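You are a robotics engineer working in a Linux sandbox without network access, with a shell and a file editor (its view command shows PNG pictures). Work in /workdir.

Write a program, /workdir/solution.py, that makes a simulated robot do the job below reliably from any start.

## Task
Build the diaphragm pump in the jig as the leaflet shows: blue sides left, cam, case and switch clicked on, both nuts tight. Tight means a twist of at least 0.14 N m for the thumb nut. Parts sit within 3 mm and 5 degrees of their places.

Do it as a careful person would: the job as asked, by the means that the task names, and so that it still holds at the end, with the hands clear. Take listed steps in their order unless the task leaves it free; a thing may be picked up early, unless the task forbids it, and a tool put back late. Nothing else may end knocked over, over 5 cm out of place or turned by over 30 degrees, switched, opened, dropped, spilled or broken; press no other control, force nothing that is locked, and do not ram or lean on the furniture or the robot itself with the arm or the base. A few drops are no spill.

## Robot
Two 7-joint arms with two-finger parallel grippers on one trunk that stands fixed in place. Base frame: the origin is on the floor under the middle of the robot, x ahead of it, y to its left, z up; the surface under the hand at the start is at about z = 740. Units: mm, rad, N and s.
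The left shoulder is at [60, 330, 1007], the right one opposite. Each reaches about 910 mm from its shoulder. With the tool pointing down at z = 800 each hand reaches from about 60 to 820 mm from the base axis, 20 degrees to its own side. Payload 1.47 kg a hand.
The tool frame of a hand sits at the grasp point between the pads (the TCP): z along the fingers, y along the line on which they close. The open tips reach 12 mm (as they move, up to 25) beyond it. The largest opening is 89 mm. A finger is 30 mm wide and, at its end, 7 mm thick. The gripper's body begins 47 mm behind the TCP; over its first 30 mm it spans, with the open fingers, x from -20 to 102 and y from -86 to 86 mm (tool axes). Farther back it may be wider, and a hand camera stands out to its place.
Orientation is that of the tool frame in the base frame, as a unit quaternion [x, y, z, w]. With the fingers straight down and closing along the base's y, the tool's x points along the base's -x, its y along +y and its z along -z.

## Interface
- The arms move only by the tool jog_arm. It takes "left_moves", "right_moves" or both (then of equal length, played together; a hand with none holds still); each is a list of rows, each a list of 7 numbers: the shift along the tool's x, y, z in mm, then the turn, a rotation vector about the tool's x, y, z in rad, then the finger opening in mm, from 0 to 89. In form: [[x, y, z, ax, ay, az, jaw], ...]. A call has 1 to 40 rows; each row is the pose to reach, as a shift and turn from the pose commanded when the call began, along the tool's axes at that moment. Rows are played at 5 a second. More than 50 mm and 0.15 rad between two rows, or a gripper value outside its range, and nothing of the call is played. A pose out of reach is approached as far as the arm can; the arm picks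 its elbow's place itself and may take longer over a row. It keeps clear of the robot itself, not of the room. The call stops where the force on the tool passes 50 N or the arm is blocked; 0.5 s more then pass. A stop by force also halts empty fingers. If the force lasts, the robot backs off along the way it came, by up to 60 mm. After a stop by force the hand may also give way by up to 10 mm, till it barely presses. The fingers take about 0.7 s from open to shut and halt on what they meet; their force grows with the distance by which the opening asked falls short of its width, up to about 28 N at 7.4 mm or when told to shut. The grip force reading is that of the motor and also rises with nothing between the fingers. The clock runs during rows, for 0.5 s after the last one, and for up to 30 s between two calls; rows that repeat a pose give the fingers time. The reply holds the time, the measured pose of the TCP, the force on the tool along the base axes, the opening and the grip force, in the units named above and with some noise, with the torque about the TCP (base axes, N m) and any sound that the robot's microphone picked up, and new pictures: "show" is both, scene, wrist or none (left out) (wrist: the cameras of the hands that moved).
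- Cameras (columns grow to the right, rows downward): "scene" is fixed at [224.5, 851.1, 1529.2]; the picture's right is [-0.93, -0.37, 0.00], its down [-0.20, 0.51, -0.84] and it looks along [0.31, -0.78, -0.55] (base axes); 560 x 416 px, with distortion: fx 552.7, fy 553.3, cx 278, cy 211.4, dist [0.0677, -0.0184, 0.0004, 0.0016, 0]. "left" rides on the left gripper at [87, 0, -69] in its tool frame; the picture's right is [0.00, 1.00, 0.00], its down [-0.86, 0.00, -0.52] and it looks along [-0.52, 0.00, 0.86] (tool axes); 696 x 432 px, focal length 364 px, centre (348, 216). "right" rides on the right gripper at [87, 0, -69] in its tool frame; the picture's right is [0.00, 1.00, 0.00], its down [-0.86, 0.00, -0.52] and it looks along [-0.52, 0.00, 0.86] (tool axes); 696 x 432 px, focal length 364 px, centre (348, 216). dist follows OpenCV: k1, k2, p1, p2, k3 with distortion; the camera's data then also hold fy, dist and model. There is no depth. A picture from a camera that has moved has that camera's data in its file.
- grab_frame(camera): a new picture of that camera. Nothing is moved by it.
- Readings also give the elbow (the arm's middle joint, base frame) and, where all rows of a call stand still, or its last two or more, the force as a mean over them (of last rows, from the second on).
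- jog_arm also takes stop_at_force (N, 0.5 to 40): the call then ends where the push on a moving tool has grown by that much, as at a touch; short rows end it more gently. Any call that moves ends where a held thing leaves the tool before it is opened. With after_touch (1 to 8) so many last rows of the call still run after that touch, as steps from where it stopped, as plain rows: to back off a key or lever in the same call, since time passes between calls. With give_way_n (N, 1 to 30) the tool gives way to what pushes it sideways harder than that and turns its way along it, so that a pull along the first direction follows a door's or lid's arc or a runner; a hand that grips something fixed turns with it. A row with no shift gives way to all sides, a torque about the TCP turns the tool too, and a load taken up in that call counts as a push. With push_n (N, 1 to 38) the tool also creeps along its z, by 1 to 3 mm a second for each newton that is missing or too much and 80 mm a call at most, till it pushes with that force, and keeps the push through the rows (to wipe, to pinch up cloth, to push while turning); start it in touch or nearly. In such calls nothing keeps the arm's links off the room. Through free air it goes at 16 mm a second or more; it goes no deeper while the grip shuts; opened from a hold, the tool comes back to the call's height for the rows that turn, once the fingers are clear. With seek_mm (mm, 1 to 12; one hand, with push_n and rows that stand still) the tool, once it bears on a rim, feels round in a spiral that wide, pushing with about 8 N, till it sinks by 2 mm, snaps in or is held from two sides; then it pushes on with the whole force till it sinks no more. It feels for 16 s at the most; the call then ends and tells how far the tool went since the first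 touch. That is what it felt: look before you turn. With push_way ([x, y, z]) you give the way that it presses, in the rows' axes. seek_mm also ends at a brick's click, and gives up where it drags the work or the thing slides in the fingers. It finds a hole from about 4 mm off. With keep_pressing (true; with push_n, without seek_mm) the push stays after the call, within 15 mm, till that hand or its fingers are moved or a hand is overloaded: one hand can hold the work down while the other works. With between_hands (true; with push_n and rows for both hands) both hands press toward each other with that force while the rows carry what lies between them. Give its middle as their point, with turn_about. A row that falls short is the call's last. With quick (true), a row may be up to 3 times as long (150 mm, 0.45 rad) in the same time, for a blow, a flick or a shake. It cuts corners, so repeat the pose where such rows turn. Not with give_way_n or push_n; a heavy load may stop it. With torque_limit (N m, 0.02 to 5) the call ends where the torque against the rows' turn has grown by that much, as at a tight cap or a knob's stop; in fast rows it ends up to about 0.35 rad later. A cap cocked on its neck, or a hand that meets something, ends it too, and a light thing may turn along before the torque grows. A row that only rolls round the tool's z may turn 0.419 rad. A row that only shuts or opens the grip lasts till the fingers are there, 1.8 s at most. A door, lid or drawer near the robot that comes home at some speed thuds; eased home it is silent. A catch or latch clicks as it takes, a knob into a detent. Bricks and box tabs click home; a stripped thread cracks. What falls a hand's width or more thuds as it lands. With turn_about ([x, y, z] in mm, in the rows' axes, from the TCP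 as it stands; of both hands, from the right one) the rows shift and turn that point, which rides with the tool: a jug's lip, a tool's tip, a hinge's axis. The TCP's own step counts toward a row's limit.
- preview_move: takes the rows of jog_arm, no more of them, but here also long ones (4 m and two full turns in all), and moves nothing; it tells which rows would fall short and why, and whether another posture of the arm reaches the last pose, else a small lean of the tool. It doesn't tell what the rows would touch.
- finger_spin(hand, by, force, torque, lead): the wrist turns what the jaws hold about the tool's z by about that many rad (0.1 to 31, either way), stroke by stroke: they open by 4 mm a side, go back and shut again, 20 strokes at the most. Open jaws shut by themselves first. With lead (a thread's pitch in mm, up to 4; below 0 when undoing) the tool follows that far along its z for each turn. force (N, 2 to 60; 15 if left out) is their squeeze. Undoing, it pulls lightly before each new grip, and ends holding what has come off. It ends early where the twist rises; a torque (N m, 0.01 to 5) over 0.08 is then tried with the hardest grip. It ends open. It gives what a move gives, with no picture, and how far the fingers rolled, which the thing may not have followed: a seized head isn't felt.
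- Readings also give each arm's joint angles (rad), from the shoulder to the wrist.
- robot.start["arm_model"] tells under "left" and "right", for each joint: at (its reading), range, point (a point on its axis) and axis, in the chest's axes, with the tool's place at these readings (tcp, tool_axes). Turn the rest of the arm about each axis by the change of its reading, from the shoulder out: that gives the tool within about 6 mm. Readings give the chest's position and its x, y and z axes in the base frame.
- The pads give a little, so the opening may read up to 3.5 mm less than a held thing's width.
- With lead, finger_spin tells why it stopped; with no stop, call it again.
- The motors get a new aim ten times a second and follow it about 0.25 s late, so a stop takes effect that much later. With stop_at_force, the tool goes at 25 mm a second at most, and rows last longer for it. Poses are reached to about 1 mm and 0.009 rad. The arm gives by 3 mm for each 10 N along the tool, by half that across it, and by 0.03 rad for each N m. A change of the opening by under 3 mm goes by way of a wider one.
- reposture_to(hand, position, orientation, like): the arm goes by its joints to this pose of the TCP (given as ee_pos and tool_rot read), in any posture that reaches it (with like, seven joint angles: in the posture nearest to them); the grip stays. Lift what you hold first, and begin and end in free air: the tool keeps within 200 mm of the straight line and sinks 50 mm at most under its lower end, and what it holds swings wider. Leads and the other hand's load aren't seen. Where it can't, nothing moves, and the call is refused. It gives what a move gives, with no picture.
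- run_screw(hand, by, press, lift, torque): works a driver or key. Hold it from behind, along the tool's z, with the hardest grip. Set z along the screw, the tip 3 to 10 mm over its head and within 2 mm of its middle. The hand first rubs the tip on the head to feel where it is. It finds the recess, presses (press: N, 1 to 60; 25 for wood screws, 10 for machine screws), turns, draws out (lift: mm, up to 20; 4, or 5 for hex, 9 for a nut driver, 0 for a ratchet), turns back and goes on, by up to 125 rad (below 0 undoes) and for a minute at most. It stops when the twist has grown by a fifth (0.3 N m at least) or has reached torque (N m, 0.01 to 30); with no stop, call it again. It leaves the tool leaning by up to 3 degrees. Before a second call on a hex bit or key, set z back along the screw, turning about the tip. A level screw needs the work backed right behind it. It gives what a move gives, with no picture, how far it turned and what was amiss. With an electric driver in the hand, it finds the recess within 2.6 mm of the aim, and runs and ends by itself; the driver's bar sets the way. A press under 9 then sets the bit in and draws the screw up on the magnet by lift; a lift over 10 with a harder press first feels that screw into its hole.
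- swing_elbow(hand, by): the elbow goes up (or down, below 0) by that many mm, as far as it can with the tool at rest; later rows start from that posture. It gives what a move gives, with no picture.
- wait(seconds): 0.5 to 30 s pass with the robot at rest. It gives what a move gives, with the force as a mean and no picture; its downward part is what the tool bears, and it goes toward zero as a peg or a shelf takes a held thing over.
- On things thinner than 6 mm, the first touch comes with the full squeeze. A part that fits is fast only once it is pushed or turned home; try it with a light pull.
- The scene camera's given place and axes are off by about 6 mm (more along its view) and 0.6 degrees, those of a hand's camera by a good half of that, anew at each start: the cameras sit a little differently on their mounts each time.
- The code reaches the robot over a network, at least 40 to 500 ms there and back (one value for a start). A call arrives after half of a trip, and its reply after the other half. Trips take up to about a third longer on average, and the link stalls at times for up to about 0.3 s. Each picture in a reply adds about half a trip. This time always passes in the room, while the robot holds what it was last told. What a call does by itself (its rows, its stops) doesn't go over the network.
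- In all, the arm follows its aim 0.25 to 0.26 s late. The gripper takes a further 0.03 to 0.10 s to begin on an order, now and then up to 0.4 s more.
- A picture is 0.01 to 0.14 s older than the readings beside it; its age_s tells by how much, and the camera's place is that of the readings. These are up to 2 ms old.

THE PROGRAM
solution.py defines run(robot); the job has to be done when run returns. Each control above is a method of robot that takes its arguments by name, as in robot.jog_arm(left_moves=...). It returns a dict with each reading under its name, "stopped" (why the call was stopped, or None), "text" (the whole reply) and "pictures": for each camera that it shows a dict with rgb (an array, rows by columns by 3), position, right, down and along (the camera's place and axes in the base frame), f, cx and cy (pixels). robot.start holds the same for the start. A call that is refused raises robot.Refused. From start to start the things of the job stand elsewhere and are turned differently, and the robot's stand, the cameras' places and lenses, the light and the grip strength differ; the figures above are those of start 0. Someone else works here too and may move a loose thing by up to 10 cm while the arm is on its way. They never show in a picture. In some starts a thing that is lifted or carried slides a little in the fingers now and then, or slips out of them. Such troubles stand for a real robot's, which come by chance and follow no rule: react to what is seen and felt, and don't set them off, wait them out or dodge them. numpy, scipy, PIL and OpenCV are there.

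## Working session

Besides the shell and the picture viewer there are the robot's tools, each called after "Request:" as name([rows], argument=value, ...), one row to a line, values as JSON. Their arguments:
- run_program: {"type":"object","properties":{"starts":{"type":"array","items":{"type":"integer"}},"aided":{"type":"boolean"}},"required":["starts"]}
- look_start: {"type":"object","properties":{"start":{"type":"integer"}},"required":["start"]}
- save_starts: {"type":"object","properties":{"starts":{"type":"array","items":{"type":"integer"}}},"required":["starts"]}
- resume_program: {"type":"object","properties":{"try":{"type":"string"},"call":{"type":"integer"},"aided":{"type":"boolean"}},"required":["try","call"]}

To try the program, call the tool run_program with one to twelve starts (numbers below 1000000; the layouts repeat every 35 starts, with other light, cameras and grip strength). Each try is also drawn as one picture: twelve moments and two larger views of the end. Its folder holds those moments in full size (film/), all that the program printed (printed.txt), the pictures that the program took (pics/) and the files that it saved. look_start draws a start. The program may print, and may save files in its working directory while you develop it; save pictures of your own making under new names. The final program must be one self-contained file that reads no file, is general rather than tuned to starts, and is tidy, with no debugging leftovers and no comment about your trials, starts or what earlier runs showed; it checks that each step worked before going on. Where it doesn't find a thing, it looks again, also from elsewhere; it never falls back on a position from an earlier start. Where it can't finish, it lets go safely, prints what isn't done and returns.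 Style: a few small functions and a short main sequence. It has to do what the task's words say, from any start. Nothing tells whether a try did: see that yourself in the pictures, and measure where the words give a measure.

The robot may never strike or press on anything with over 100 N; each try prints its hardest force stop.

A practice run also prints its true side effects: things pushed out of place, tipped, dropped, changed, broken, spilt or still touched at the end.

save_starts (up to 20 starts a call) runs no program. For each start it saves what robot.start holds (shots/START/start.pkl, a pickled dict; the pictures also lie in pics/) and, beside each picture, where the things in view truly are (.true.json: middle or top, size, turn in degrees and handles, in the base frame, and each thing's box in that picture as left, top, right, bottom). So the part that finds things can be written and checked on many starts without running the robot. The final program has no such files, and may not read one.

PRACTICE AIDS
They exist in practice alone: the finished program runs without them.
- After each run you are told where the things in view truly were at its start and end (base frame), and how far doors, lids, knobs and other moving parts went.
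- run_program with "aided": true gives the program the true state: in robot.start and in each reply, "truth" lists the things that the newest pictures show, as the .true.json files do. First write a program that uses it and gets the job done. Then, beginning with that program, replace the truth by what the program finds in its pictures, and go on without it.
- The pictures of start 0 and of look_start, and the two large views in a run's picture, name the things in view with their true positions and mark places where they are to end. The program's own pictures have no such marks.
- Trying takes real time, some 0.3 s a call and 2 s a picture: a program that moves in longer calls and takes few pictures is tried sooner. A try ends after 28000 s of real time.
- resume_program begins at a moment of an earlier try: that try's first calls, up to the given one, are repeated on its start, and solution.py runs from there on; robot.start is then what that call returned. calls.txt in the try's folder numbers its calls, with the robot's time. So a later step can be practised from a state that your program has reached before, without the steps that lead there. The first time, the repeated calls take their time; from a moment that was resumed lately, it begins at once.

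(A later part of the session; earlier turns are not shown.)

Request:
run_program(starts=[1,2,4,5,8,10,13,14,16,27,33,34], aided=true)

```text
start 1: the program ran to its end; ended at 170 s after 80 calls; force stops 0; side effects: none; picture: runs/007_start1/film.png
truly, at the start (base frame, mm): large motor middle [547.0, 223.0, 772.0], turned -14.0 degrees; wobble plate middle [558.0, 125.0, 748.0], turned -67.0 degrees; diaphragm holder middle [442.0, 244.0, 747.0], turned -43.0 degrees; valve plate middle [675.0, -51.0, 746.0], turned 66.0 degrees; blue inlet valve middle [534.0, -4.0, 748.0], turned -40.0 degrees; red outlet valve middle [573.0, 178.0, 748.0], turned -1.0 degrees; pump head middle [790.0, 179.0, 751.0], turned -13.0 degrees; brass cam middle [695.0, 250.0, 745.0], turned -55.0 degrees; crank case middle [626.0, 309.0, 775.0], turned 76.0 degrees; thumb nut middle [468.0, 55.0, 747.0], turned 19.0 degrees; thumb nut middle [413.0, 66.0, 747.0], turned 9.0 degrees; pressure switch middle [592.0, -173.0, 753.0], turned 176.0 degrees; piped intake weight middle [707.0, 414.0, 757.0], turned 90.0 degrees; short intake tube middle [712.0, 465.0, 760.0]; piped bottle collar middle [743.0, 492.0, 770.0], turned -90.0 degrees; leaded lamp plate middle [767.0, 455.0, 770.0], turned -90.0 degrees
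truly, at the end (base frame, mm): large motor middle [547.0, 223.0, 772.0], turned -14.0 degrees; wobble plate middle [558.0, 125.0, 748.0], turned -67.0 degrees; diaphragm holder middle [442.0, 244.0, 747.0], turned -43.0 degrees; valve plate middle [675.0, -51.0, 746.0], turned 66.0 degrees; blue inlet valve middle [534.0, -4.0, 748.0], turned -40.0 degrees; red outlet valve middle [573.0, 178.0, 748.0], turned -1.0 degrees; pump head middle [790.0, 179.0, 751.0], turned -13.0 degrees; brass cam middle [695.0, 250.0, 745.0], turned -55.0 degrees; crank case middle [626.0, 309.0, 775.0], turned 76.0 degrees; thumb nut middle [468.0, 55.0, 747.0], turned 19.0 degrees; thumb nut middle [413.0, 66.0, 747.0], turned 9.0 degrees; pressure switch middle [592.0, -173.0, 753.0], turned 176.0 degrees; piped intake weight middle [707.0, 414.0, 757.0], turned 90.0 degrees; short intake tube middle [712.0, 465.0, 760.0]; piped bottle collar middle [743.0, 492.0, 770.0], turned -90.0 degrees; leaded lamp plate middle [767.0, 455.0, 770.0], turned -90.0 degrees
0.5528899086263381 [660.72 128.19 740.     0.     0.     0.01]
[-0.565, 1.087, 1.482, 1.524, -1.086, 1.513, -2.344] [617.9 133.2 909.1] 0.0028286402236199566
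[-0.756, 1.14, 1.417, 1.859, -1.403, 1.093, -2.168] [631.8 136.3 843.8] 0.29896070776760425
[-0.426, 1.147, 1.307, 1.379, -1.098, 1.417, -1.714] [655.4 124.  850.1] 0.002826837005012187
[0.0, 1.234, 1.089, 0.709, -0.935, 1.724, -1.051] [677.5 110.2 855.4] 0.19725445730735502
[-0.579, 0.948, 1.326, 1.681, -1.077, 1.15, -0.688] [633.4 104.7 891.9] 0.19643751289239186
[-0.34, 1.009, 1.08, 1.346, -0.885, 1.295, 0.298] [666.2 126.5 850.3] 0.004000736870211357
[0.314, 1.21, 1.215, 0.684, -1.087, 1.6, -2.648] [617.2 107.  909.7] 0.04123962836492376
[-0.014, 1.241, 1.264, 1.239, -1.307, 1.145, -2.409] [635.4 110.1 844.6] 0.29649070820611045
[0.342, 1.312, 1.15, 0.646, -1.114, 1.422, -1.969] [645.9 123.5 850.2] 0.11882001302985591
[0.365, 1.304, 1.136, 0.623, -1.108, 1.414, -1.07] [646.5 131.2 859.1] 0.14281614709733065
[0.251, 1.19, 1.159, 0.874, -1.094, 1.34, -0.949] [628.1 141.6 892.8] 0.2001559417031248
[0.314, 1.265, 1.047, 0.721, -1.019, 1.325, 0.138] [654.3 124.  851. ] 0.1623169059706601

start 2: the program ran to its end; ended at 147 s after 80 calls; force stops 0; side effects: none; picture: runs/007_start2/film.png
truly, at the start (base frame, mm): large motor middle [531.0, 51.0, 772.0], turned -116.0 degrees; wobble plate middle [734.0, -161.0, 748.0], turned 77.0 degrees; diaphragm holder middle [522.0, -77.0, 747.0], turned 4.0 degrees; valve plate middle [776.0, 75.0, 746.0], turned 55.0 degrees; blue inlet valve middle [578.0, 224.0, 748.0], turned -12.0 degrees; red outlet valve middle [704.0, 117.0, 748.0], turned -135.0 degrees; pump head middle [734.0, -240.0, 751.0], turned 8.0 degrees; brass cam middle [754.0, -28.0, 745.0], turned 32.0 degrees; crank case middle [682.0, 188.0, 775.0], turned -111.0 degrees; thumb nut middle [496.0, -10.0, 747.0],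 turned 100.0 degrees; thumb nut middle [628.0, -81.0, 747.0], turned 80.0 degrees; pressure switch middle [584.0, -191.0, 753.0], turned -166.0 degrees
truly, at the end (base frame, mm): large motor middle [531.0, 51.0, 772.0], turned -116.0 degrees; wobble plate middle [734.0, -161.0, 748.0], turned 77.0 degrees; diaphragm holder middle [522.0, -77.0, 747.0], turned 4.0 degrees; valve plate middle [776.0, 75.0, 746.0], turned 55.0 degrees; blue inlet valve middle [578.0, 224.0, 748.0], turned -12.0 degrees; red outlet valve middle [704.0, 117.0, 748.0], turned -135.0 degrees; crank case middle [682.0, 188.0, 775.0], turned -111.0 degrees; thumb nut middle [496.0, -10.0, 747.0], turned 100.0 degrees; thumb nut middle [628.0, -81.0, 747.0], turned 80.0 degrees; pressure switch middle [584.0, -191.0, 753.0], turned -166.0 degrees; short intake tube middle [712.0, 365.0, 760.0]; piped bottle collar middle [743.0, 392.0, 770.0], turned -90.0 degrees; leaded lamp plate middle [767.0, 355.0, 770.0], turned -90.0 degrees; short feed tube middle [769.0, 400.0, 773.0]; leaded pump middle [767.0, 448.0, 770.0], turned -90.0 degrees
0.3204796873698716 [659.77  23.34 740.     0.     0.    -0.01]
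[-0.255, 1.115, 1.4, 1.286, -1.082, 1.548, -2.423] [619.2  35.1 909.4] 0.005657489809857898
[-0.487, 1.15, 1.358, 1.695, -1.37, 1.091, -2.231] [630.8  36.4 844.3] 0.3016914391600186
[-0.105, 1.197, 1.234, 1.103, -1.082, 1.464, -1.812] [655.2  21.3 849.2] 0.0028275997014795056
[0.14, 1.241, 1.105, 0.717, -0.983, 1.614, -1.049] [664.5   8.6 857.2] 0.08227992522116036
[-0.29, 1.016, 1.267, 1.478, -1.089, 1.201, -0.742] [629.3   3.4 890.9] 0.1981350667652085
[-0.024, 1.122, 1.04, 1.044, -0.913, 1.393, 0.222] [665.4  20.2 849.8] 0.002000586591204741
[-0.087, 1.134, 1.353, 1.129, -1.087, 1.574, -2.477] [619.7  10.9 911.6] 0.002000907951190437
[-0.351, 1.175, 1.339, 1.578, -1.358, 1.115, -2.276] [632.9   8.2 846.8] 0.29915571185138967
[0.068, 1.23, 1.194, 0.92, -1.073, 1.491, -1.871] [652.9  27.4 851.4] 0.004474254270169463
[0.204, 1.253, 1.122, 0.702, -1.021, 1.56, -1.052] [658.5  36.3 859.3] 0.018862404965733232
[-0.147, 1.059, 1.246, 1.347, -1.103, 1.237, -0.78] [628.1  41.8 892.3] 0.19994384165197893
[0.168, 1.211, 1.025, 0.787, -0.932, 1.475, 0.145] [664.4  28.2 850.9] 0.002000526541090725

start 4: the program ran to its end; ended at 169 s after 80 calls; force stops 0; side effects: none; picture: runs/007_start4/film.png
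truly, at the start (base frame, mm): large motor middle [452.0, 37.0, 772.0], turned -31.0 degrees; wobble plate middle [670.0, 119.0, 748.0], turned 158.0 degrees; diaphragm holder middle [353.0, 150.0, 747.0], turned 107.0 degrees; valve plate middle [670.0, -87.0, 746.0], turned 82.0 degrees; blue inlet valve middle [461.0, -76.0, 748.0], turned 64.0 degrees; red outlet valve middle [722.0, -211.0, 748.0], turned -149.0 degrees; pump head middle [368.0, -151.0, 751.0], turned -59.0 degrees; brass cam middle [709.0, 13.0, 745.0], turned 153.0 degrees; crank case middle [545.0, 139.0, 775.0], turned -76.0 degrees; thumb nut middle [529.0, 10.0, 747.0], turned -125.0 degrees; thumb nut middle [530.0, -93.0, 747.0], turned -16.0 degrees; pressure switch middle [635.0, -179.0, 753.0], turned -103.0 degrees; piped intake weight middle [657.0, 314.0, 757.0], turned 90.0 degrees; short intake tube middle [662.0, 365.0, 760.0]; leaded lamp plate middle [717.0, 355.0, 770.0], turned -90.0 degrees; piped bottle collar middle [693.0, 392.0, 770.0], turned -90.0 degrees
truly, at the end (base frame, mm): large motor middle [452.0, 37.0, 772.0], turned -31.0 degrees; wobble plate middle [670.0, 119.0, 748.0], turned 158.0 degrees; diaphragm holder middle [353.0, 150.0, 747.0], turned 107.0 degrees; valve plate middle [670.0, -87.0, 746.0], turned 82.0 degrees; blue inlet valve middle [461.0, -76.0, 748.0], turned 64.0 degrees; red outlet valve middle [722.0, -211.0, 748.0], turned -149.0 degrees; pump head middle [368.0, -151.0, 751.0], turned -59.0 degrees; brass cam middle [709.0, 13.0, 745.0], turned 153.0 degrees; crank case middle [545.0, 139.0, 775.0], turned -76.0 degrees; thumb nut middle [529.0, 10.0, 747.0], turned -125.0 degrees; thumb nut middle [530.0, -93.0, 747.0],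 turned -16.0 degrees; pressure switch middle [635.0, -179.0, 753.0], turned -103.0 degrees; short intake tube middle [662.0, 365.0, 760.0]; piped intake weight middle [657.0, 314.0, 757.0], turned 90.0 degrees; piped bottle collar middle [693.0, 392.0, 770.0], turned -90.0 degrees; leaded battery cell middle [667.0, 488.0, 765.0], turned -180.0 degrees
0.798201955811719 [607.27  28.3  740.     0.     0.     0.  ]
[-0.41, 1.038, 1.456, 1.559, -1.033, 1.48, -2.354] [567.6  41.8 911.2] 0.002829489325857074
[-0.604, 1.103, 1.405, 1.904, -1.388, 1.056, -2.159] [579.7  42.5 843.2] 0.3029497653259304
[-0.278, 1.105, 1.283, 1.445, -1.063, 1.37, -1.696] [601.2  25.5 848.8] 0.004473014243022331
[0.12, 1.183, 1.061, 0.833, -0.881, 1.679, -1.019] [621.3   7.5 856. ] 0.1989719431956431
[-0.419, 0.892, 1.304, 1.728, -1.03, 1.105, -0.688] [575.1   9.7 892.2] 0.19469665742347358
[-0.164, 0.953, 1.04, 1.396, -0.836, 1.262, 0.297] [612.2  24.5 853.3] 0.004471106973562711
[-0.218, 1.061, 1.398, 1.41, -1.044, 1.504, -2.389] [566.1  14.2 910.3] 0.007213621747116272
[-0.435, 1.124, 1.37, 1.778, -1.365, 1.068, -2.203] [579.2  13.8 844.4] 0.30125423270156737
[-0.084, 1.15, 1.25, 1.26, -1.073, 1.415, -1.752] [601.3  32.3 851. ] 0.00824711710943
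[0.265, 1.239, 1.08, 0.689, -0.946, 1.674, -1.059] [615.8  46.4 856.7] 0.14091212937089004
[-0.239, 0.956, 1.265, 1.578, -1.052, 1.154, -0.724] [576.1  45.3 892.8] 0.19875335337733652
[0.012, 1.042, 1.016, 1.204, -0.86, 1.323, 0.25] [613.1  31.4 849.6] 0.0028300756523550238

start 5: the program ran to its end; ended at 143 s after 80 calls; force stops 0; side effects: none; picture: runs/007_start5/film.png
truly, at the start (base frame, mm): large motor middle [461.0, 162.0, 772.0], turned -124.0 degrees; wobble plate middle [561.0, 79.0, 748.0], turned -167.0 degrees; diaphragm holder middle [368.0, 265.0, 747.0], turned 80.0 degrees; valve plate middle [633.0, -46.0, 746.0], turned 57.0 degrees; blue inlet valve middle [685.0, 151.0, 748.0], turned 118.0 degrees; red outlet valve middle [467.0, 68.0, 748.0], turned -120.0 degrees; pump head middle [607.0, -151.0, 751.0], turned 171.0 degrees; brass cam middle [636.0, 225.0, 745.0], turned 91.0 degrees; crank case middle [610.0, 292.0, 775.0], turned -147.0 degrees; thumb nut middle [402.0, 179.0, 747.0], turned 152.0 degrees; thumb nut middle [442.0, 13.0, 747.0], turned -178.0 degrees; pressure switch middle [553.0, -73.0, 753.0], turned -47.0 degrees; piped intake weight middle [657.0, 414.0, 757.0], turned 90.0 degrees
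truly, at the end (base frame, mm): large motor middle [461.0, 162.0, 772.0], turned -124.0 degrees; wobble plate middle [561.0, 79.0, 748.0], turned -167.0 degrees; diaphragm holder middle [368.0, 265.0, 747.0], turned 80.0 degrees; valve plate middle [633.0, -46.0, 746.0], turned 57.0 degrees; blue inlet valve middle [685.0, 151.0, 748.0], turned 118.0 degrees; red outlet valve middle [467.0, 68.0, 748.0], turned -120.0 degrees; pump head middle [607.0, -151.0, 751.0], turned 171.0 degrees; brass cam middle [636.0, 225.0, 745.0], turned 91.0 degrees; crank case middle [610.0, 292.0, 775.0], turned -147.0 degrees; thumb nut middle [402.0, 179.0, 747.0], turned 152.0 degrees; thumb nut middle [442.0, 13.0, 747.0], turned -178.0 degrees; pressure switch middle [553.0, -73.0, 753.0], turned -47.0 degrees; piped intake weight middle [657.0, 414.0, 757.0], turned 90.0 degrees; short intake tube middle [662.0, 465.0, 760.0]; leaded lamp plate middle [717.0, 455.0, 770.0], turned -90.0 degrees
0.5755748365039579 [607.03 123.73 740.     0.     0.    -0.01]
[-0.702, 1.044, 1.555, 1.747, -1.052, 1.471, -2.286] [566.3 132.4 909.8] 0.0028278470042717363
[-0.864, 1.1, 1.475, 2.054, -1.414, 1.073, -2.105] [577.9 132.4 843.8] 0.2955733461468854
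[-0.562, 1.087, 1.367, 1.644, -1.094, 1.356, -1.621] [601.9 118.6 849.2] 0.004472012231031603
[-0.244, 1.089, 1.164, 1.206, -0.885, 1.587, -0.902] [623.4 105.4 856. ] 0.19809185814508315
[-0.707, 0.852, 1.396, 1.902, -1.044, 1.07, -0.634] [579.3 100.5 891.8] 0.20082797342745448
[-0.447, 0.873, 1.101, 1.614, -0.829, 1.189, 0.342] [614.  120.5 850.8] 0.0
[0.145, 1.15, 1.318, 1.018, -1.087, 1.593, -2.519] [569.3 103.3 910.5] 0.004001067093474131
[-0.134, 1.171, 1.293, 1.503, -1.323, 1.094, -2.309] [583.  105.5 844.5] 0.2999146612276922
[0.36, 1.274, 1.134, 0.695, -1.049, 1.536, -1.962] [601.8 126.  851.9] 1.4901161193847656e-08
[0.372, 1.258, 1.114, 0.691, -1.028, 1.52, -1.052] [600.9 133.5 859. ] 0.020397145540264772
[0.073, 1.08, 1.211, 1.25, -1.086, 1.255, -0.822] [574.2 135.4 892.2] 0.1944987905453199
[0.379, 1.215, 0.942, 0.721, -0.873, 1.442, 0.113] [609.5 126.6 850.5] 0.027195268532508594

start 8: the program ran to its end; ended at 162 s after 80 calls; force stops 0; side effects: none; picture: runs/007_start8/film.png
truly, at the start (base frame, mm): large motor middle [762.0, 81.0, 772.0], turned 111.0 degrees; wobble plate middle [663.0, 241.0, 748.0], turned 165.0 degrees; diaphragm holder middle [536.0, 129.0, 747.0], turned -121.0 degrees; valve plate middle [708.0, -28.0, 746.0], turned 13.0 degrees; blue inlet valve middle [492.0, -62.0, 748.0], turned 53.0 degrees; red outlet valve middle [767.0, 1.0, 748.0], turned -18.0 degrees; pump head middle [696.0, -121.0, 751.0], turned -26.0 degrees; brass cam middle [747.0, 160.0, 745.0], turned -44.0 degrees; crank case middle [539.0, 302.0, 775.0], turned 150.0 degrees; thumb nut middle [618.0, -18.0, 747.0], turned 146.0 degrees; thumb nut middle [486.0, 30.0, 747.0], turned -162.0 degrees; pressure switch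 middle [545.0, -133.0, 753.0], turned 138.0 degrees; piped intake weight middle [707.0, 414.0, 757.0], turned 90.0 degrees; short intake tube middle [712.0, 465.0, 760.0]; leaded lamp plate middle [767.0, 455.0, 770.0], turned -90.0 degrees; piped bottle collar middle [743.0, 492.0, 770.0], turned -90.0 degrees
truly, at the end (base frame, mm): large motor middle [762.0, 81.0, 772.0], turned 111.0 degrees; wobble plate middle [663.0, 241.0, 748.0], turned 165.0 degrees; diaphragm holder middle [536.0, 129.0, 747.0], turned -121.0 degrees; valve plate middle [708.0, -28.0, 746.0], turned 13.0 degrees; blue inlet valve middle [492.0, -62.0, 748.0], turned 53.0 degrees; pump head middle [696.0, -121.0, 751.0], turned -26.0 degrees; brass cam middle [747.0, 160.0, 745.0], turned -44.0 degrees; crank case middle [539.0, 302.0, 775.0], turned 150.0 degrees; thumb nut middle [618.0, -18.0, 747.0], turned 146.0 degrees; thumb nut middle [486.0, 30.0, 747.0], turned -162.0 degrees; pressure switch middle [545.0, -133.0, 753.0], turned 138.0 degrees; piped intake weight middle [707.0, 414.0, 757.0], turned 90.0 degrees; short intake tube middle [712.0, 465.0, 760.0]; piped bottle collar middle [743.0, 492.0, 770.0], turned -90.0 degrees; leaded lamp plate middle [767.0, 455.0, 770.0], turned -90.0 degrees; short feed tube middle [769.0, 500.0, 773.0]
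0.5897620106250163 [657.55 123.15 740.     0.     0.    -0.01]
[-0.557, 1.079, 1.473, 1.522, -1.073, 1.511, -2.349] [615.5 128.8 909. ] 0.0028277282908445835
[-0.756, 1.147, 1.422, 1.866, -1.408, 1.098, -2.164] [628.3 132.7 843.1] 0.2980332943442569
[-0.426, 1.145, 1.311, 1.391, -1.101, 1.412, -1.709] [652.8 119.7 849.8] 0.0019997493803880196
[-0.007, 1.227, 1.094, 0.735, -0.934, 1.723, -1.037] [673.8 106.3 855.7] 0.19976543860233634
[-0.574, 0.942, 1.326, 1.691, -1.082, 1.145, -0.675] [630.2  99.7 891.5] 0.20009706128688556
[-0.325, 0.991, 1.059, 1.358, -0.869, 1.279, 0.298] [662.9 120.5 850.1] 0.004473157442569429
[0.325, 1.218, 1.222, 0.651, -1.093, 1.632, -2.658] [616.6 101.1 909.1] 0.01969359351558322
[-0.044, 1.234, 1.274, 1.281, -1.314, 1.143, -2.393] [631.8 104.4 845.2] 0.29749765726511473
[0.356, 1.318, 1.152, 0.613, -1.11, 1.456, -1.983] [644.6 118.4 849.2] 0.0962266356874635
[0.351, 1.3, 1.152, 0.642, -1.114, 1.435, -1.059] [642.7 126.6 858.6] 0.12042801980783813
[0.204, 1.175, 1.18, 0.951, -1.107, 1.326, -0.918] [623.2 137.2 892. ] 0.19845259523058784
[0.328, 1.276, 1.059, 0.688, -1.031, 1.361, 0.133] [652.2 121.2 851.1] 0.14268364509445958

start 10: the program ran to its end; ended at 175 s after 80 calls; force stops 0; side effects: none; picture: runs/007_start10/film.png
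truly, at the start (base frame, mm): large motor middle [510.0, 326.0, 772.0], turned -80.0 degrees; wobble plate middle [455.0, 166.0, 748.0], turned 33.0 degrees; diaphragm holder middle [378.0, 263.0, 747.0], turned -150.0 degrees; valve plate middle [741.0, 285.0, 746.0], turned 155.0 degrees; blue inlet valve middle [687.0, 30.0, 748.0], turned -55.0 degrees; red outlet valve middle [562.0, -109.0, 748.0], turned 95.0 degrees; pump head middle [570.0, 12.0, 751.0], turned 102.0 degrees; brass cam middle [719.0, 126.0, 745.0], turned -177.0 degrees; crank case middle [655.0, 239.0, 775.0], turned 93.0 degrees; thumb nut middle [411.0, 33.0, 747.0], turned 113.0 degrees; thumb nut middle [464.0, -26.0, 747.0], turned -153.0 degrees; pressure switch middle [702.0, -120.0, 753.0], turned -150.0 degrees; piped intake weight middle [657.0, 414.0, 757.0], turned 90.0 degrees; short intake tube middle [662.0, 465.0, 760.0]; piped bottle collar middle [693.0, 492.0, 770.0], turned -90.0 degrees; leaded lamp plate middle [717.0, 455.0, 770.0], turned -90.0 degrees
truly, at the end (base frame, mm): large motor middle [510.0, 326.0, 772.0], turned -80.0 degrees; wobble plate middle [455.0, 166.0, 748.0], turned 33.0 degrees; diaphragm holder middle [378.0, 263.0, 747.0], turned -150.0 degrees; valve plate middle [741.0, 285.0, 746.0], turned 155.0 degrees; blue inlet valve middle [687.0, 30.0, 748.0], turned -55.0 degrees; red outlet valve middle [562.0, -109.0, 748.0], turned 95.0 degrees; pump head middle [570.0, 12.0, 751.0], turned 102.0 degrees; brass cam middle [719.0, 126.0, 745.0], turned -177.0 degrees; crank case middle [655.0, 239.0, 775.0], turned 93.0 degrees; thumb nut middle [411.0, 33.0, 747.0], turned 113.0 degrees; thumb nut middle [464.0, -26.0, 747.0], turned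 -153.0 degrees; pressure switch middle [702.0, -120.0, 753.0], turned -150.0 degrees; piped intake weight middle [657.0, 414.0, 757.0], turned 90.0 degrees; short intake tube middle [662.0, 465.0, 760.0]; piped bottle collar middle [693.0, 492.0, 770.0], turned -90.0 degrees; leaded lamp plate middle [717.0, 455.0, 770.0], turned -90.0 degrees
0.41084344744262913 [614.9  122.41 740.     0.     0.    -0.01]
[-0.677, 1.044, 1.539, 1.717, -1.052, 1.471, -2.295] [573.6 130.1 910.1] 0.0019999063398473326
[-0.852, 1.11, 1.471, 2.03, -1.419, 1.077, -2.114] [585.8 132.4 844.6] 0.300447137151009
[-0.546, 1.084, 1.351, 1.614, -1.082, 1.353, -1.637] [608.9 118.9 849.9] 0.004472732359095239
[-0.216, 1.112, 1.164, 1.152, -0.897, 1.606, -0.913] [630.2 103.9 855.9] 0.1981292324731638
[-0.682, 0.873, 1.386, 1.868, -1.051, 1.089, -0.642] [586.4  99.1 891.3] 0.1945196582712423
[-0.431, 0.892, 1.098, 1.588, -0.843, 1.194, 0.347] [619.8 118.5 849. ] 0.004473298418121154
[0.152, 1.155, 1.309, 0.991, -1.086, 1.59, -2.531] [576.2 101.3 910.2] 0.004000070668585191
[-0.129, 1.176, 1.293, 1.482, -1.321, 1.103, -2.311] [589.1 103.1 844.9] 0.2972045887393364
[0.379, 1.29, 1.134, 0.641, -1.054, 1.548, -1.972] [607.8 123.4 850.9] 0.0044723141057085095
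[0.356, 1.262, 1.133, 0.707, -1.054, 1.504, -1.04] [606.7 132.  859.3] 0.0367653372446706
[0.091, 1.082, 1.196, 1.222, -1.082, 1.251, -0.829] [580.7 136.6 892.4] 0.2022277800746229
[0.382, 1.236, 0.967, 0.684, -0.902, 1.445, 0.105] [617.3 126.  851.2] 0.04239772285551069

start 13: the program ran to its end; ended at 160 s after 80 calls; force stops 0; side effects: none; picture: runs/007_start13/film.png
truly, at the start (base frame, mm): large motor middle [507.0, 125.0, 772.0], turned -107.0 degrees; wobble plate middle [614.0, 122.0, 748.0], turned -138.0 degrees; diaphragm holder middle [478.0, -132.0, 747.0], turned 77.0 degrees; valve plate middle [718.0, -204.0, 746.0], turned -162.0 degrees; blue inlet valve middle [545.0, -49.0, 748.0], turned -146.0 degrees; red outlet valve middle [528.0, -197.0, 748.0], turned 110.0 degrees; pump head middle [813.0, -261.0, 751.0], turned -119.0 degrees; brass cam middle [791.0, 24.0, 745.0], turned -36.0 degrees; crank case middle [610.0, 205.0, 775.0], turned 25.0 degrees; thumb nut middle [582.0, -118.0, 747.0], turned -5.0 degrees; thumb nut middle [652.0, -100.0, 747.0], turned -175.0 degrees; pressure switch middle [515.0, -264.0, 753.0], turned 92.0 degrees; piped intake weight middle [707.0, 314.0, 757.0], turned 90.0 degrees; short intake tube middle [712.0, 365.0, 760.0]
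truly, at the end (base frame, mm): large motor middle [507.0, 125.0, 772.0], turned -107.0 degrees; wobble plate middle [614.0, 122.0, 748.0], turned -138.0 degrees; diaphragm holder middle [478.0, -132.0, 747.0], turned 77.0 degrees; valve plate middle [718.0, -204.0, 746.0], turned -162.0 degrees; blue inlet valve middle [545.0, -49.0, 748.0], turned -146.0 degrees; red outlet valve middle [528.0, -197.0, 748.0], turned 110.0 degrees; pump head middle [813.0, -261.0, 751.0], turned -119.0 degrees; brass cam middle [791.0, 24.0, 745.0], turned -36.0 degrees; crank case middle [610.0, 205.0, 775.0], turned 25.0 degrees; thumb nut middle [582.0, -118.0, 747.0], turned -5.0 degrees; thumb nut middle [652.0, -100.0, 747.0], turned -175.0 degrees; pressure switch middle [515.0, -264.0, 753.0], turned 92.0 degrees; piped intake weight middle [707.0, 314.0, 757.0], turned 90.0 degrees; short intake tube middle [712.0, 365.0, 760.0]; pump clamp middle [545.0, 640.0, 752.0], turned -90.0 degrees; piped bottle collar middle [743.0, 392.0, 770.0], turned -90.0 degrees
0.5410472387002634 [658.04  22.31 740.     0.     0.    -0.01]
[-0.255, 1.108, 1.4, 1.297, -1.082, 1.545, -2.421] [616.8  33.1 910.3] 0.0028272239258243384
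[-0.482, 1.148, 1.356, 1.691, -1.365, 1.091, -2.234] [629.9  35.  844.5] 0.29978105698551244
[-0.11, 1.187, 1.23, 1.126, -1.079, 1.45, -1.801] [652.   18.7 850.2] 0.004470823215971031
[0.124, 1.225, 1.094, 0.752, -0.962, 1.599, -1.04] [662.1   8.  857.8] 0.0806124146195702
[-0.293, 1.009, 1.267, 1.487, -1.089, 1.196, -0.74] [628.1   2.9 891.9] 0.19978414352468235
[-0.024, 1.119, 1.037, 1.051, -0.902, 1.389, 0.22] [663.2  18.9 849.6] 0.0044720882529525234
[-0.099, 1.131, 1.354, 1.145, -1.08, 1.571, -2.471] [617.3   8.9 910.2] 0.004470479204293396
[-0.353, 1.159, 1.323, 1.588, -1.335, 1.1, -2.278] [629.7   7.4 845.1] 0.294232836088987
[0.066, 1.229, 1.189, 0.923, -1.072, 1.492, -1.868] [652.4  26.  850.3] 0.001999854349121283
[0.185, 1.236, 1.107, 0.744, -1.0, 1.541, -1.038] [657.6  34.7 859.7] 0.016123360032802517
[-0.154, 1.052, 1.243, 1.358, -1.091, 1.23, -0.784] [626.6  41.  892.8] 0.19756678112672355
[0.164, 1.19, 0.986, 0.81, -0.894, 1.457, 0.145] [664.1  25.6 851. ] 0.0

start 14: the program ran to its end; ended at 143 s after 80 calls; force stops 0; side effects: none; picture: runs/007_start14/film.png
truly, at the start (base frame, mm): large motor middle [590.0, 61.0, 772.0], turned 93.0 degrees; wobble plate middle [444.0, 222.0, 748.0], turned -165.0 degrees; diaphragm holder middle [490.0, 94.0, 747.0], turned -81.0 degrees; valve plate middle [475.0, -63.0, 746.0], turned 18.0 degrees; blue inlet valve middle [793.0, 160.0, 748.0], turned -129.0 degrees; red outlet valve middle [751.0, -156.0, 748.0], turned 91.0 degrees; pump head middle [476.0, -204.0, 751.0], turned 7.0 degrees; brass cam middle [779.0, 30.0, 745.0], turned 45.0 degrees; crank case middle [649.0, 187.0, 775.0], turned 83.0 degrees; thumb nut middle [505.0, 29.0, 747.0], turned 49.0 degrees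; thumb nut middle [612.0, -86.0, 747.0], turned -158.0 degrees; pressure switch middle [645.0, -166.0, 753.0], turned -102.0 degrees; piped intake weight middle [707.0, 314.0, 757.0], turned 90.0 degrees
truly, at the end (base frame, mm): large motor middle [590.0, 61.0, 772.0], turned 93.0 degrees; diaphragm holder middle [490.0, 94.0, 747.0], turned -81.0 degrees; valve plate middle [475.0, -63.0, 746.0], turned 18.0 degrees; blue inlet valve middle [793.0, 160.0, 748.0], turned -129.0 degrees; red outlet valve middle [751.0, -156.0, 748.0], turned 91.0 degrees; pump head middle [476.0, -204.0, 751.0], turned 7.0 degrees; brass cam middle [779.0, 30.0, 745.0], turned 45.0 degrees; crank case middle [649.0, 187.0, 775.0], turned 83.0 degrees; thumb nut middle [505.0, 29.0, 747.0], turned 49.0 degrees; thumb nut middle [612.0, -86.0, 747.0], turned -158.0 degrees; pressure switch middle [645.0, -166.0, 753.0], turned -102.0 degrees; piped intake weight middle [707.0, 314.0, 757.0], turned 90.0 degrees; short intake tube middle [712.0, 365.0, 760.0]; piped bottle collar middle [743.0, 392.0, 770.0], turned -90.0 degrees; red cell wire middle [734.0, 472.0, 757.0]; black cell wire middle [736.0, 467.0, 757.0]
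0.5408887229145913 [659.92  27.51 740.     0.     0.     0.  ]
[-0.271, 1.11, 1.403, 1.304, -1.086, 1.543, -2.421] [619.1  39.  910. ] 0.0020002293728611986
[-0.49, 1.152, 1.36, 1.691, -1.365, 1.1, -2.231] [631.6  40.2 844.5] 0.2944082036727038
[-0.134, 1.192, 1.25, 1.145, -1.096, 1.452, -1.789] [653.5  25.  849.8] 0.0063221512525626295
[0.185, 1.25, 1.058, 0.637, -0.949, 1.646, -1.08] [665.7  12.3 857.5] 0.1011240076079409
[-0.309, 1.009, 1.271, 1.497, -1.089, 1.189, -0.735] [629.3   7.7 891.7] 0.20264964193068633
[-0.038, 1.119, 1.045, 1.059, -0.911, 1.391, 0.222] [664.9  23.9 849.9] 0.002000586591204741
[-0.077, 1.138, 1.354, 1.119, -1.091, 1.581, -2.478] [618.5  13.6 911.3] 0.002828776028644982
[-0.337, 1.168, 1.325, 1.571, -1.342, 1.103, -2.283] [631.7  12.5 845.1] 0.29735259318798435
[0.089, 1.244, 1.203, 0.887, -1.084, 1.508, -1.881] [652.9  30.5 850.6] 0.004471464540409266
[0.25, 1.25, 1.059, 0.653, -0.974, 1.56, -1.075] [658.5  40.9 859.4] 0.02040958006348833
[-0.136, 1.052, 1.23, 1.34, -1.082, 1.225, -0.791] [627.8  45.5 892.8] 0.1998492034499075
[0.197, 1.203, 0.967, 0.763, -0.88, 1.461, 0.124] [665.3  32.4 850.8] 0.004473047804176555

start 16: the program ran to its end; ended at 150 s after 80 calls; force stops 0; side effects: none; picture: runs/007_start16/film.png
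truly, at the start (base frame, mm): large motor middle [765.0, -73.0, 772.0], turned -94.0 degrees; wobble plate middle [716.0, -154.0, 748.0], turned 41.0 degrees; diaphragm holder middle [522.0, 159.0, 747.0], turned 113.0 degrees; valve plate middle [420.0, -131.0, 746.0], turned 141.0 degrees; blue inlet valve middle [530.0, -152.0, 748.0], turned -86.0 degrees; red outlet valve middle [604.0, -292.0, 748.0], turned 98.0 degrees; pump head middle [705.0, -241.0, 751.0], turned -106.0 degrees; brass cam middle [818.0, 123.0, 745.0], turned 153.0 degrees; crank case middle [680.0, 135.0, 775.0], turned -99.0 degrees; thumb nut middle [473.0, 16.0, 747.0], turned 158.0 degrees; thumb nut middle [531.0, -97.0, 747.0], turned 72.0 degrees; pressure switch middle [533.0, -35.0, 753.0], turned -74.0 degrees; piped intake weight middle [707.0, 264.0, 757.0], turned 90.0 degrees; short intake tube middle [712.0, 315.0, 760.0]; leaded lamp plate middle [767.0, 305.0, 770.0], turned -90.0 degrees; piped bottle collar middle [743.0, 342.0, 770.0], turned -90.0 degrees
truly, at the end (base frame, mm): large motor middle [765.0, -73.0, 772.0], turned -94.0 degrees; wobble plate middle [716.0, -154.0, 748.0], turned 41.0 degrees; diaphragm holder middle [522.0, 159.0, 747.0], turned 113.0 degrees; valve plate middle [420.0, -131.0, 746.0], turned 141.0 degrees; blue inlet valve middle [530.0, -152.0, 748.0], turned -86.0 degrees; red outlet valve middle [604.0, -292.0, 748.0], turned 98.0 degrees; pump head middle [705.0, -241.0, 751.0], turned -106.0 degrees; brass cam middle [818.0, 123.0, 745.0], turned 153.0 degrees; crank case middle [680.0, 135.0, 775.0], turned -99.0 degrees; thumb nut middle [473.0, 16.0, 747.0], turned 158.0 degrees; thumb nut middle [531.0, -97.0, 747.0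], turned 72.0 degrees; pressure switch middle [533.0, -35.0, 753.0], turned -74.0 degrees; pump clamp middle [545.0, 590.0, 752.0], turned -90.0 degrees; short intake tube middle [712.0, 315.0, 760.0]; piped intake weight middle [707.0, 264.0, 757.0], turned 90.0 degrees; leaded battery cell middle [717.0, 438.0, 765.0], turned -180.0 degrees
0.5352544005595246 [649.25 -26.23 740.     0.     0.     0.01]
[-0.11, 1.124, 1.361, 1.182, -1.08, 1.564, -2.459] [610.  -12.2 909.9] 0.0019995794659374956
[-0.367, 1.169, 1.342, 1.618, -1.36, 1.105, -2.262] [621.6 -10.8 844.2] 0.297543294275507
[0.031, 1.23, 1.236, 0.986, -1.101, 1.497, -1.847] [643.1 -27.3 850.7] 0.0040022345376796815
[0.202, 1.23, 1.089, 0.744, -0.977, 1.555, -1.038] [648.4 -40.  858.3] 0.037598339276828985
[-0.169, 1.042, 1.25, 1.398, -1.091, 1.22, -0.777] [617.2 -42.6 891.5] 0.1968234194448631
[0.129, 1.162, 0.998, 0.902, -0.892, 1.424, 0.171] [653.4 -30.2 848.9] 0.004471547240012688
[-0.283, 1.089, 1.398, 1.34, -1.061, 1.534, -2.412] [609.5 -37.7 910.7] 0.006321848041733898
[-0.508, 1.147, 1.372, 1.724, -1.367, 1.096, -2.225] [622.6 -38.6 845.6] 0.2966275165531662
[-0.161, 1.176, 1.255, 1.199, -1.087, 1.442, -1.778] [643.9 -24.3 850.8] 0.0028281919232512574
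[0.143, 1.234, 1.101, 0.717, -0.97, 1.655, -1.049] [655.1 -11.6 858.7] 0.12006994029843973
[-0.323, 0.986, 1.272, 1.536, -1.079, 1.182, -0.73] [619.8  -7.7 892.1] 0.19795642690345777
[-0.073, 1.063, 1.026, 1.159, -0.874, 1.346, 0.244] [652.4 -23.9 852.7] 0.003998745257299822

start 27: the program ran to its end; ended at 159 s after 80 calls; force stops 0; side effects: none; picture: runs/007_start27/film.png
truly, at the start (base frame, mm): large motor middle [645.0, 150.0, 772.0], turned -133.0 degrees; wobble plate middle [773.0, 230.0, 748.0], turned -166.0 degrees; diaphragm holder middle [496.0, 73.0, 747.0], turned -7.0 degrees; valve plate middle [646.0, -101.0, 746.0], turned -76.0 degrees; blue inlet valve middle [464.0, 153.0, 748.0], turned 6.0 degrees; red outlet valve middle [537.0, -203.0, 748.0], turned 169.0 degrees; pump head middle [718.0, 56.0, 751.0], turned -64.0 degrees; brass cam middle [732.0, 178.0, 745.0], turned 76.0 degrees; crank case middle [665.0, 233.0, 775.0], turned 140.0 degrees; thumb nut middle [506.0, -82.0, 747.0], turned -8.0 degrees; thumb nut middle [550.0, -117.0, 747.0], turned 84.0 degrees; pressure switch middle [505.0, -126.0, 753.0], turned 19.0 degrees; piped intake weight middle [657.0, 314.0, 757.0], turned 90.0 degrees; short intake tube middle [662.0, 365.0, 760.0]; piped bottle collar middle [693.0, 392.0, 770.0], turned -90.0 degrees; leaded lamp plate middle [717.0, 355.0, 770.0], turned -90.0 degrees
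truly, at the end (base frame, mm): large motor middle [645.0, 150.0, 772.0], turned -133.0 degrees; wobble plate middle [773.0, 230.0, 748.0], turned -166.0 degrees; diaphragm holder middle [496.0, 73.0, 747.0], turned -7.0 degrees; valve plate middle [646.0, -101.0, 746.0], turned -76.0 degrees; blue inlet valve middle [464.0, 153.0, 748.0], turned 6.0 degrees; red outlet valve middle [537.0, -203.0, 748.0], turned 169.0 degrees; pump head middle [718.0, 56.0, 751.0], turned -64.0 degrees; brass cam middle [732.0, 178.0, 745.0], turned 76.0 degrees; crank case middle [665.0, 233.0, 775.0], turned 140.0 degrees; thumb nut middle [506.0, -82.0, 747.0], turned -8.0 degrees; thumb nut middle [550.0, -117.0, 747.0], turned 84.0 degrees; pressure switch middle [505.0, -126.0, 753.0], turned 19.0 degrees; short intake tube middle [662.0, 365.0, 760.0]; piped intake weight middle [657.0, 314.0, 757.0], turned 90.0 degrees; piped bottle collar middle [693.0, 392.0, 770.0], turned -90.0 degrees; leaded battery cell middle [667.0, 488.0, 765.0], turned -180.0 degrees
0.9236407055009214 [612.3   25.   740.     0.     0.     0.01]
[-0.391, 1.065, 1.461, 1.531, -1.052, 1.494, -2.353] [572.1  37.6 909. ] 0.00447074055653988
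[-0.586, 1.114, 1.405, 1.88, -1.389, 1.068, -2.166] [583.7  38.7 843.9] 0.30290382043134273
[-0.257, 1.122, 1.29, 1.405, -1.075, 1.395, -1.712] [606.3  22.7 850.3] 0.0020000023333735066
[0.157, 1.215, 1.075, 0.752, -0.909, 1.709, -1.044] [625.8   4.9 855.8] 0.19905314986098036
[-0.398, 0.911, 1.3, 1.7, -1.049, 1.117, -0.693] [581.2   5.9 891.6] 0.20085897145604711
[-0.14, 0.969, 1.019, 1.36, -0.826, 1.262, 0.279] [617.7  21.5 849.5] 0.0020008068213511654
[-0.225, 1.065, 1.398, 1.401, -1.04, 1.504, -2.402] [571.1   9.8 910.2] 0.0019994855319840216
[-0.438, 1.124, 1.37, 1.77, -1.367, 1.077, -2.203] [584.6   8.9 845. ] 0.2993361903493247
[-0.086, 1.155, 1.248, 1.241, -1.068, 1.426, -1.763] [605.7  27.4 851.1] 0.0
[0.269, 1.239, 1.072, 0.672, -0.942, 1.681, -1.061] [618.7  43.2 858.4] 0.14006564740021957
[-0.25, 0.96, 1.269, 1.576, -1.058, 1.152, -0.723] [579.8  41.9 892.6] 0.20164696942148366
[0.021, 1.058, 1.018, 1.166, -0.862, 1.342, 0.237] [618.7  29.7 851.1] 0.0028277622074896576

start 33: the program ran to its end; ended at 157 s after 80 calls; force stops 0; side effects: none; picture: runs/007_start33/film.png
truly, at the start (base frame, mm): large motor middle [527.0, 41.0, 772.0], turned 165.0 degrees; wobble plate middle [504.0, -54.0, 748.0], turned 97.0 degrees; diaphragm holder middle [723.0, 112.0, 747.0], turned 38.0 degrees; valve plate middle [727.0, -154.0, 746.0], turned 98.0 degrees; blue inlet valve middle [630.0, -299.0, 748.0], turned -74.0 degrees; red outlet valve middle [419.0, -124.0, 748.0], turned 23.0 degrees; pump head middle [765.0, -357.0, 751.0], turned -101.0 degrees; brass cam middle [703.0, 9.0, 745.0], turned 43.0 degrees; crank case middle [637.0, 93.0, 775.0], turned -93.0 degrees; thumb nut middle [644.0, -167.0, 747.0], turned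 -117.0 degrees; thumb nut middle [526.0, -189.0, 747.0], turned -45.0 degrees; pressure switch middle [487.0, -268.0, 753.0], turned 170.0 degrees; piped intake weight middle [657.0, 214.0, 757.0], turned 90.0 degrees; short intake tube middle [662.0, 265.0, 760.0]; piped bottle collar middle [693.0, 292.0, 770.0], turned -90.0 degrees; leaded lamp plate middle [717.0, 255.0, 770.0], turned -90.0 degrees
truly, at the end (base frame, mm): large motor middle [527.0, 41.0, 772.0], turned 165.0 degrees; wobble plate middle [504.0, -54.0, 748.0], turned 97.0 degrees; diaphragm holder middle [723.0, 112.0, 747.0], turned 38.0 degrees; valve plate middle [727.0, -154.0, 746.0], turned 98.0 degrees; blue inlet valve middle [630.0, -299.0, 748.0], turned -74.0 degrees; red outlet valve middle [419.0, -124.0, 748.0], turned 23.0 degrees; pump head middle [765.0, -357.0, 751.0], turned -101.0 degrees; brass cam middle [703.0, 9.0, 745.0], turned 43.0 degrees; crank case middle [637.0, 93.0, 775.0], turned -93.0 degrees; thumb nut middle [644.0, -167.0, 747.0], turned -117.0 degrees; thumb nut middle [526.0, -189.0, 747.0], turned -45.0 degrees; pressure switch middle [487.0, -268.0, 753.0], turned 170.0 degrees; leaded battery cell middle [667.0, 388.0, 765.0], turned -180.0 degrees; short intake tube middle [662.0, 265.0, 760.0]; red cell wire middle [684.0, 372.0, 757.0]; black cell wire middle [686.0, 367.0, 757.0]
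0.610743953361922 [603.36 -72.35 740.     0.     0.     0.01]
[-0.08, 1.098, 1.375, 1.278, -1.061, 1.531, -2.435] [565.2 -54.6 910.6] 0.006326964243344668
[-0.305, 1.131, 1.333, 1.679, -1.344, 1.073, -2.239] [577.7 -55.1 845.1] 0.3004089422982738
[0.075, 1.183, 1.208, 1.093, -1.063, 1.452, -1.817] [597.5 -74.6 850.7] 0.003998068067143472
[0.323, 1.239, 1.079, 0.689, -0.965, 1.613, -1.063] [605.7 -87.6 858.2] 0.07915388179250869
[-0.106, 0.995, 1.232, 1.463, -1.058, 1.187, -0.761] [570.8 -86.4 891.7] 0.19707384841599304
[0.161, 1.112, 1.004, 1.026, -0.88, 1.386, 0.208] [607.9 -76.5 850.5] 0.002828389884575603
[-0.555, 1.035, 1.513, 1.672, -1.04, 1.473, -2.306] [561.5 -81.3 911.4] 0.002828128301606466
[-0.742, 1.098, 1.452, 2.0, -1.4, 1.066, -2.128] [573.6 -84.4 845.6] 0.30037359948398396
[-0.422, 1.086, 1.328, 1.564, -1.07, 1.36, -1.66] [597.2 -68.9 850.3] 0.0
[-0.077, 1.133, 1.141, 1.058, -0.901, 1.634, -0.942] [619.  -51.8 857.5] 0.20066200893505115
[-0.564, 0.869, 1.358, 1.827, -1.037, 1.086, -0.658] [574.2 -51.1 892.9] 0.19820269761118456
[-0.304, 0.892, 1.059, 1.538, -0.817, 1.199, 0.318] [609.3 -69.2 851.2] 0.003999728694334677

start 34: the program ran to its end; ended at 151 s after 80 calls; force stops 0; side effects: none; picture: runs/007_start34/film.png
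truly, at the start (base frame, mm): large motor middle [732.0, -69.0, 772.0], turned 17.0 degrees; wobble plate middle [526.0, 244.0, 748.0], turned 52.0 degrees; diaphragm holder middle [756.0, 160.0, 747.0], turned 153.0 degrees; valve plate middle [588.0, -10.0, 746.0], turned -71.0 degrees; blue inlet valve middle [811.0, -93.0, 748.0], turned 119.0 degrees; red outlet valve middle [633.0, -100.0, 748.0], turned -5.0 degrees; pump head middle [496.0, -96.0, 751.0], turned -6.0 degrees; brass cam middle [686.0, 240.0, 745.0], turned -54.0 degrees; crank case middle [782.0, 321.0, 775.0], turned 37.0 degrees; thumb nut middle [578.0, 67.0, 747.0], turned -105.0 degrees; thumb nut middle [477.0, 57.0, 747.0], turned 13.0 degrees; pressure switch middle [655.0, -49.0, 753.0], turned 135.0 degrees; piped intake weight middle [707.0, 414.0, 757.0], turned 90.0 degrees
truly, at the end (base frame, mm): large motor middle [732.0, -69.0, 772.0], turned 17.0 degrees; wobble plate middle [526.0, 244.0, 748.0], turned 52.0 degrees; diaphragm holder middle [756.0, 160.0, 747.0], turned 153.0 degrees; valve plate middle [588.0, -10.0, 746.0], turned -71.0 degrees; blue inlet valve middle [811.0, -93.0, 748.0], turned 119.0 degrees; red outlet valve middle [633.0, -100.0, 748.0], turned -5.0 degrees; pump head middle [496.0, -96.0, 751.0], turned -6.0 degrees; brass cam middle [686.0, 240.0, 745.0], turned -54.0 degrees; crank case middle [782.0, 321.0, 775.0], turned 37.0 degrees; thumb nut middle [578.0, 67.0, 747.0], turned -105.0 degrees; thumb nut middle [477.0, 57.0, 747.0], turned 13.0 degrees; pressure switch middle [655.0, -49.0, 753.0], turned 135.0 degrees; piped intake weight middle [707.0, 414.0, 757.0], turned 90.0 degrees; short intake tube middle [712.0, 465.0,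 760.0]; leaded lamp plate middle [767.0, 455.0, 770.0], turned -90.0 degrees
0.555881685251094 [662.28 122.84 740.     0.     0.     0.01]
[-0.534, 1.082, 1.461, 1.492, -1.075, 1.513, -2.361] [621.5 126.7 908.9] 2.1073424255447017e-08
[-0.744, 1.141, 1.414, 1.852, -1.405, 1.094, -2.168] [632.8 131.9 843.9] 0.3008162237812816
[-0.407, 1.145, 1.295, 1.363, -1.091, 1.414, -1.716] [656.8 118.9 849.2] 0.0019999993333836108
[0.014, 1.234, 1.077, 0.696, -0.927, 1.726, -1.051] [677.1 105.7 856. ] 0.19550566577140965
[-0.56, 0.955, 1.321, 1.665, -1.077, 1.154, -0.691] [634.5  99.4 891.6] 0.19438775945774167
[-0.309, 1.002, 1.052, 1.326, -0.871, 1.292, 0.293] [667.5 120.2 850.1] 0.004469853932106864
[0.284, 1.203, 1.218, 0.721, -1.087, 1.588, -2.637] [619.8 101.3 908.8] 0.0442666718143207
[-0.028, 1.239, 1.272, 1.248, -1.312, 1.15, -2.407] [637.6 104.9 846.8] 0.2985634122387395
[0.316, 1.304, 1.159, 0.682, -1.122, 1.414, -1.95] [647.4 119.6 850.7] 0.12312159759258125
[0.33, 1.297, 1.154, 0.672, -1.115, 1.407, -1.049] [647.3 125.9 858. ] 0.13803663139139258
[0.218, 1.183, 1.175, 0.918, -1.105, 1.33, -0.93] [628.7 136.4 892.7] 0.2021452770698235
[0.302, 1.264, 1.054, 0.73, -1.023, 1.328, 0.147] [655.7 119.4 851.6] 0.15834687026306754
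```

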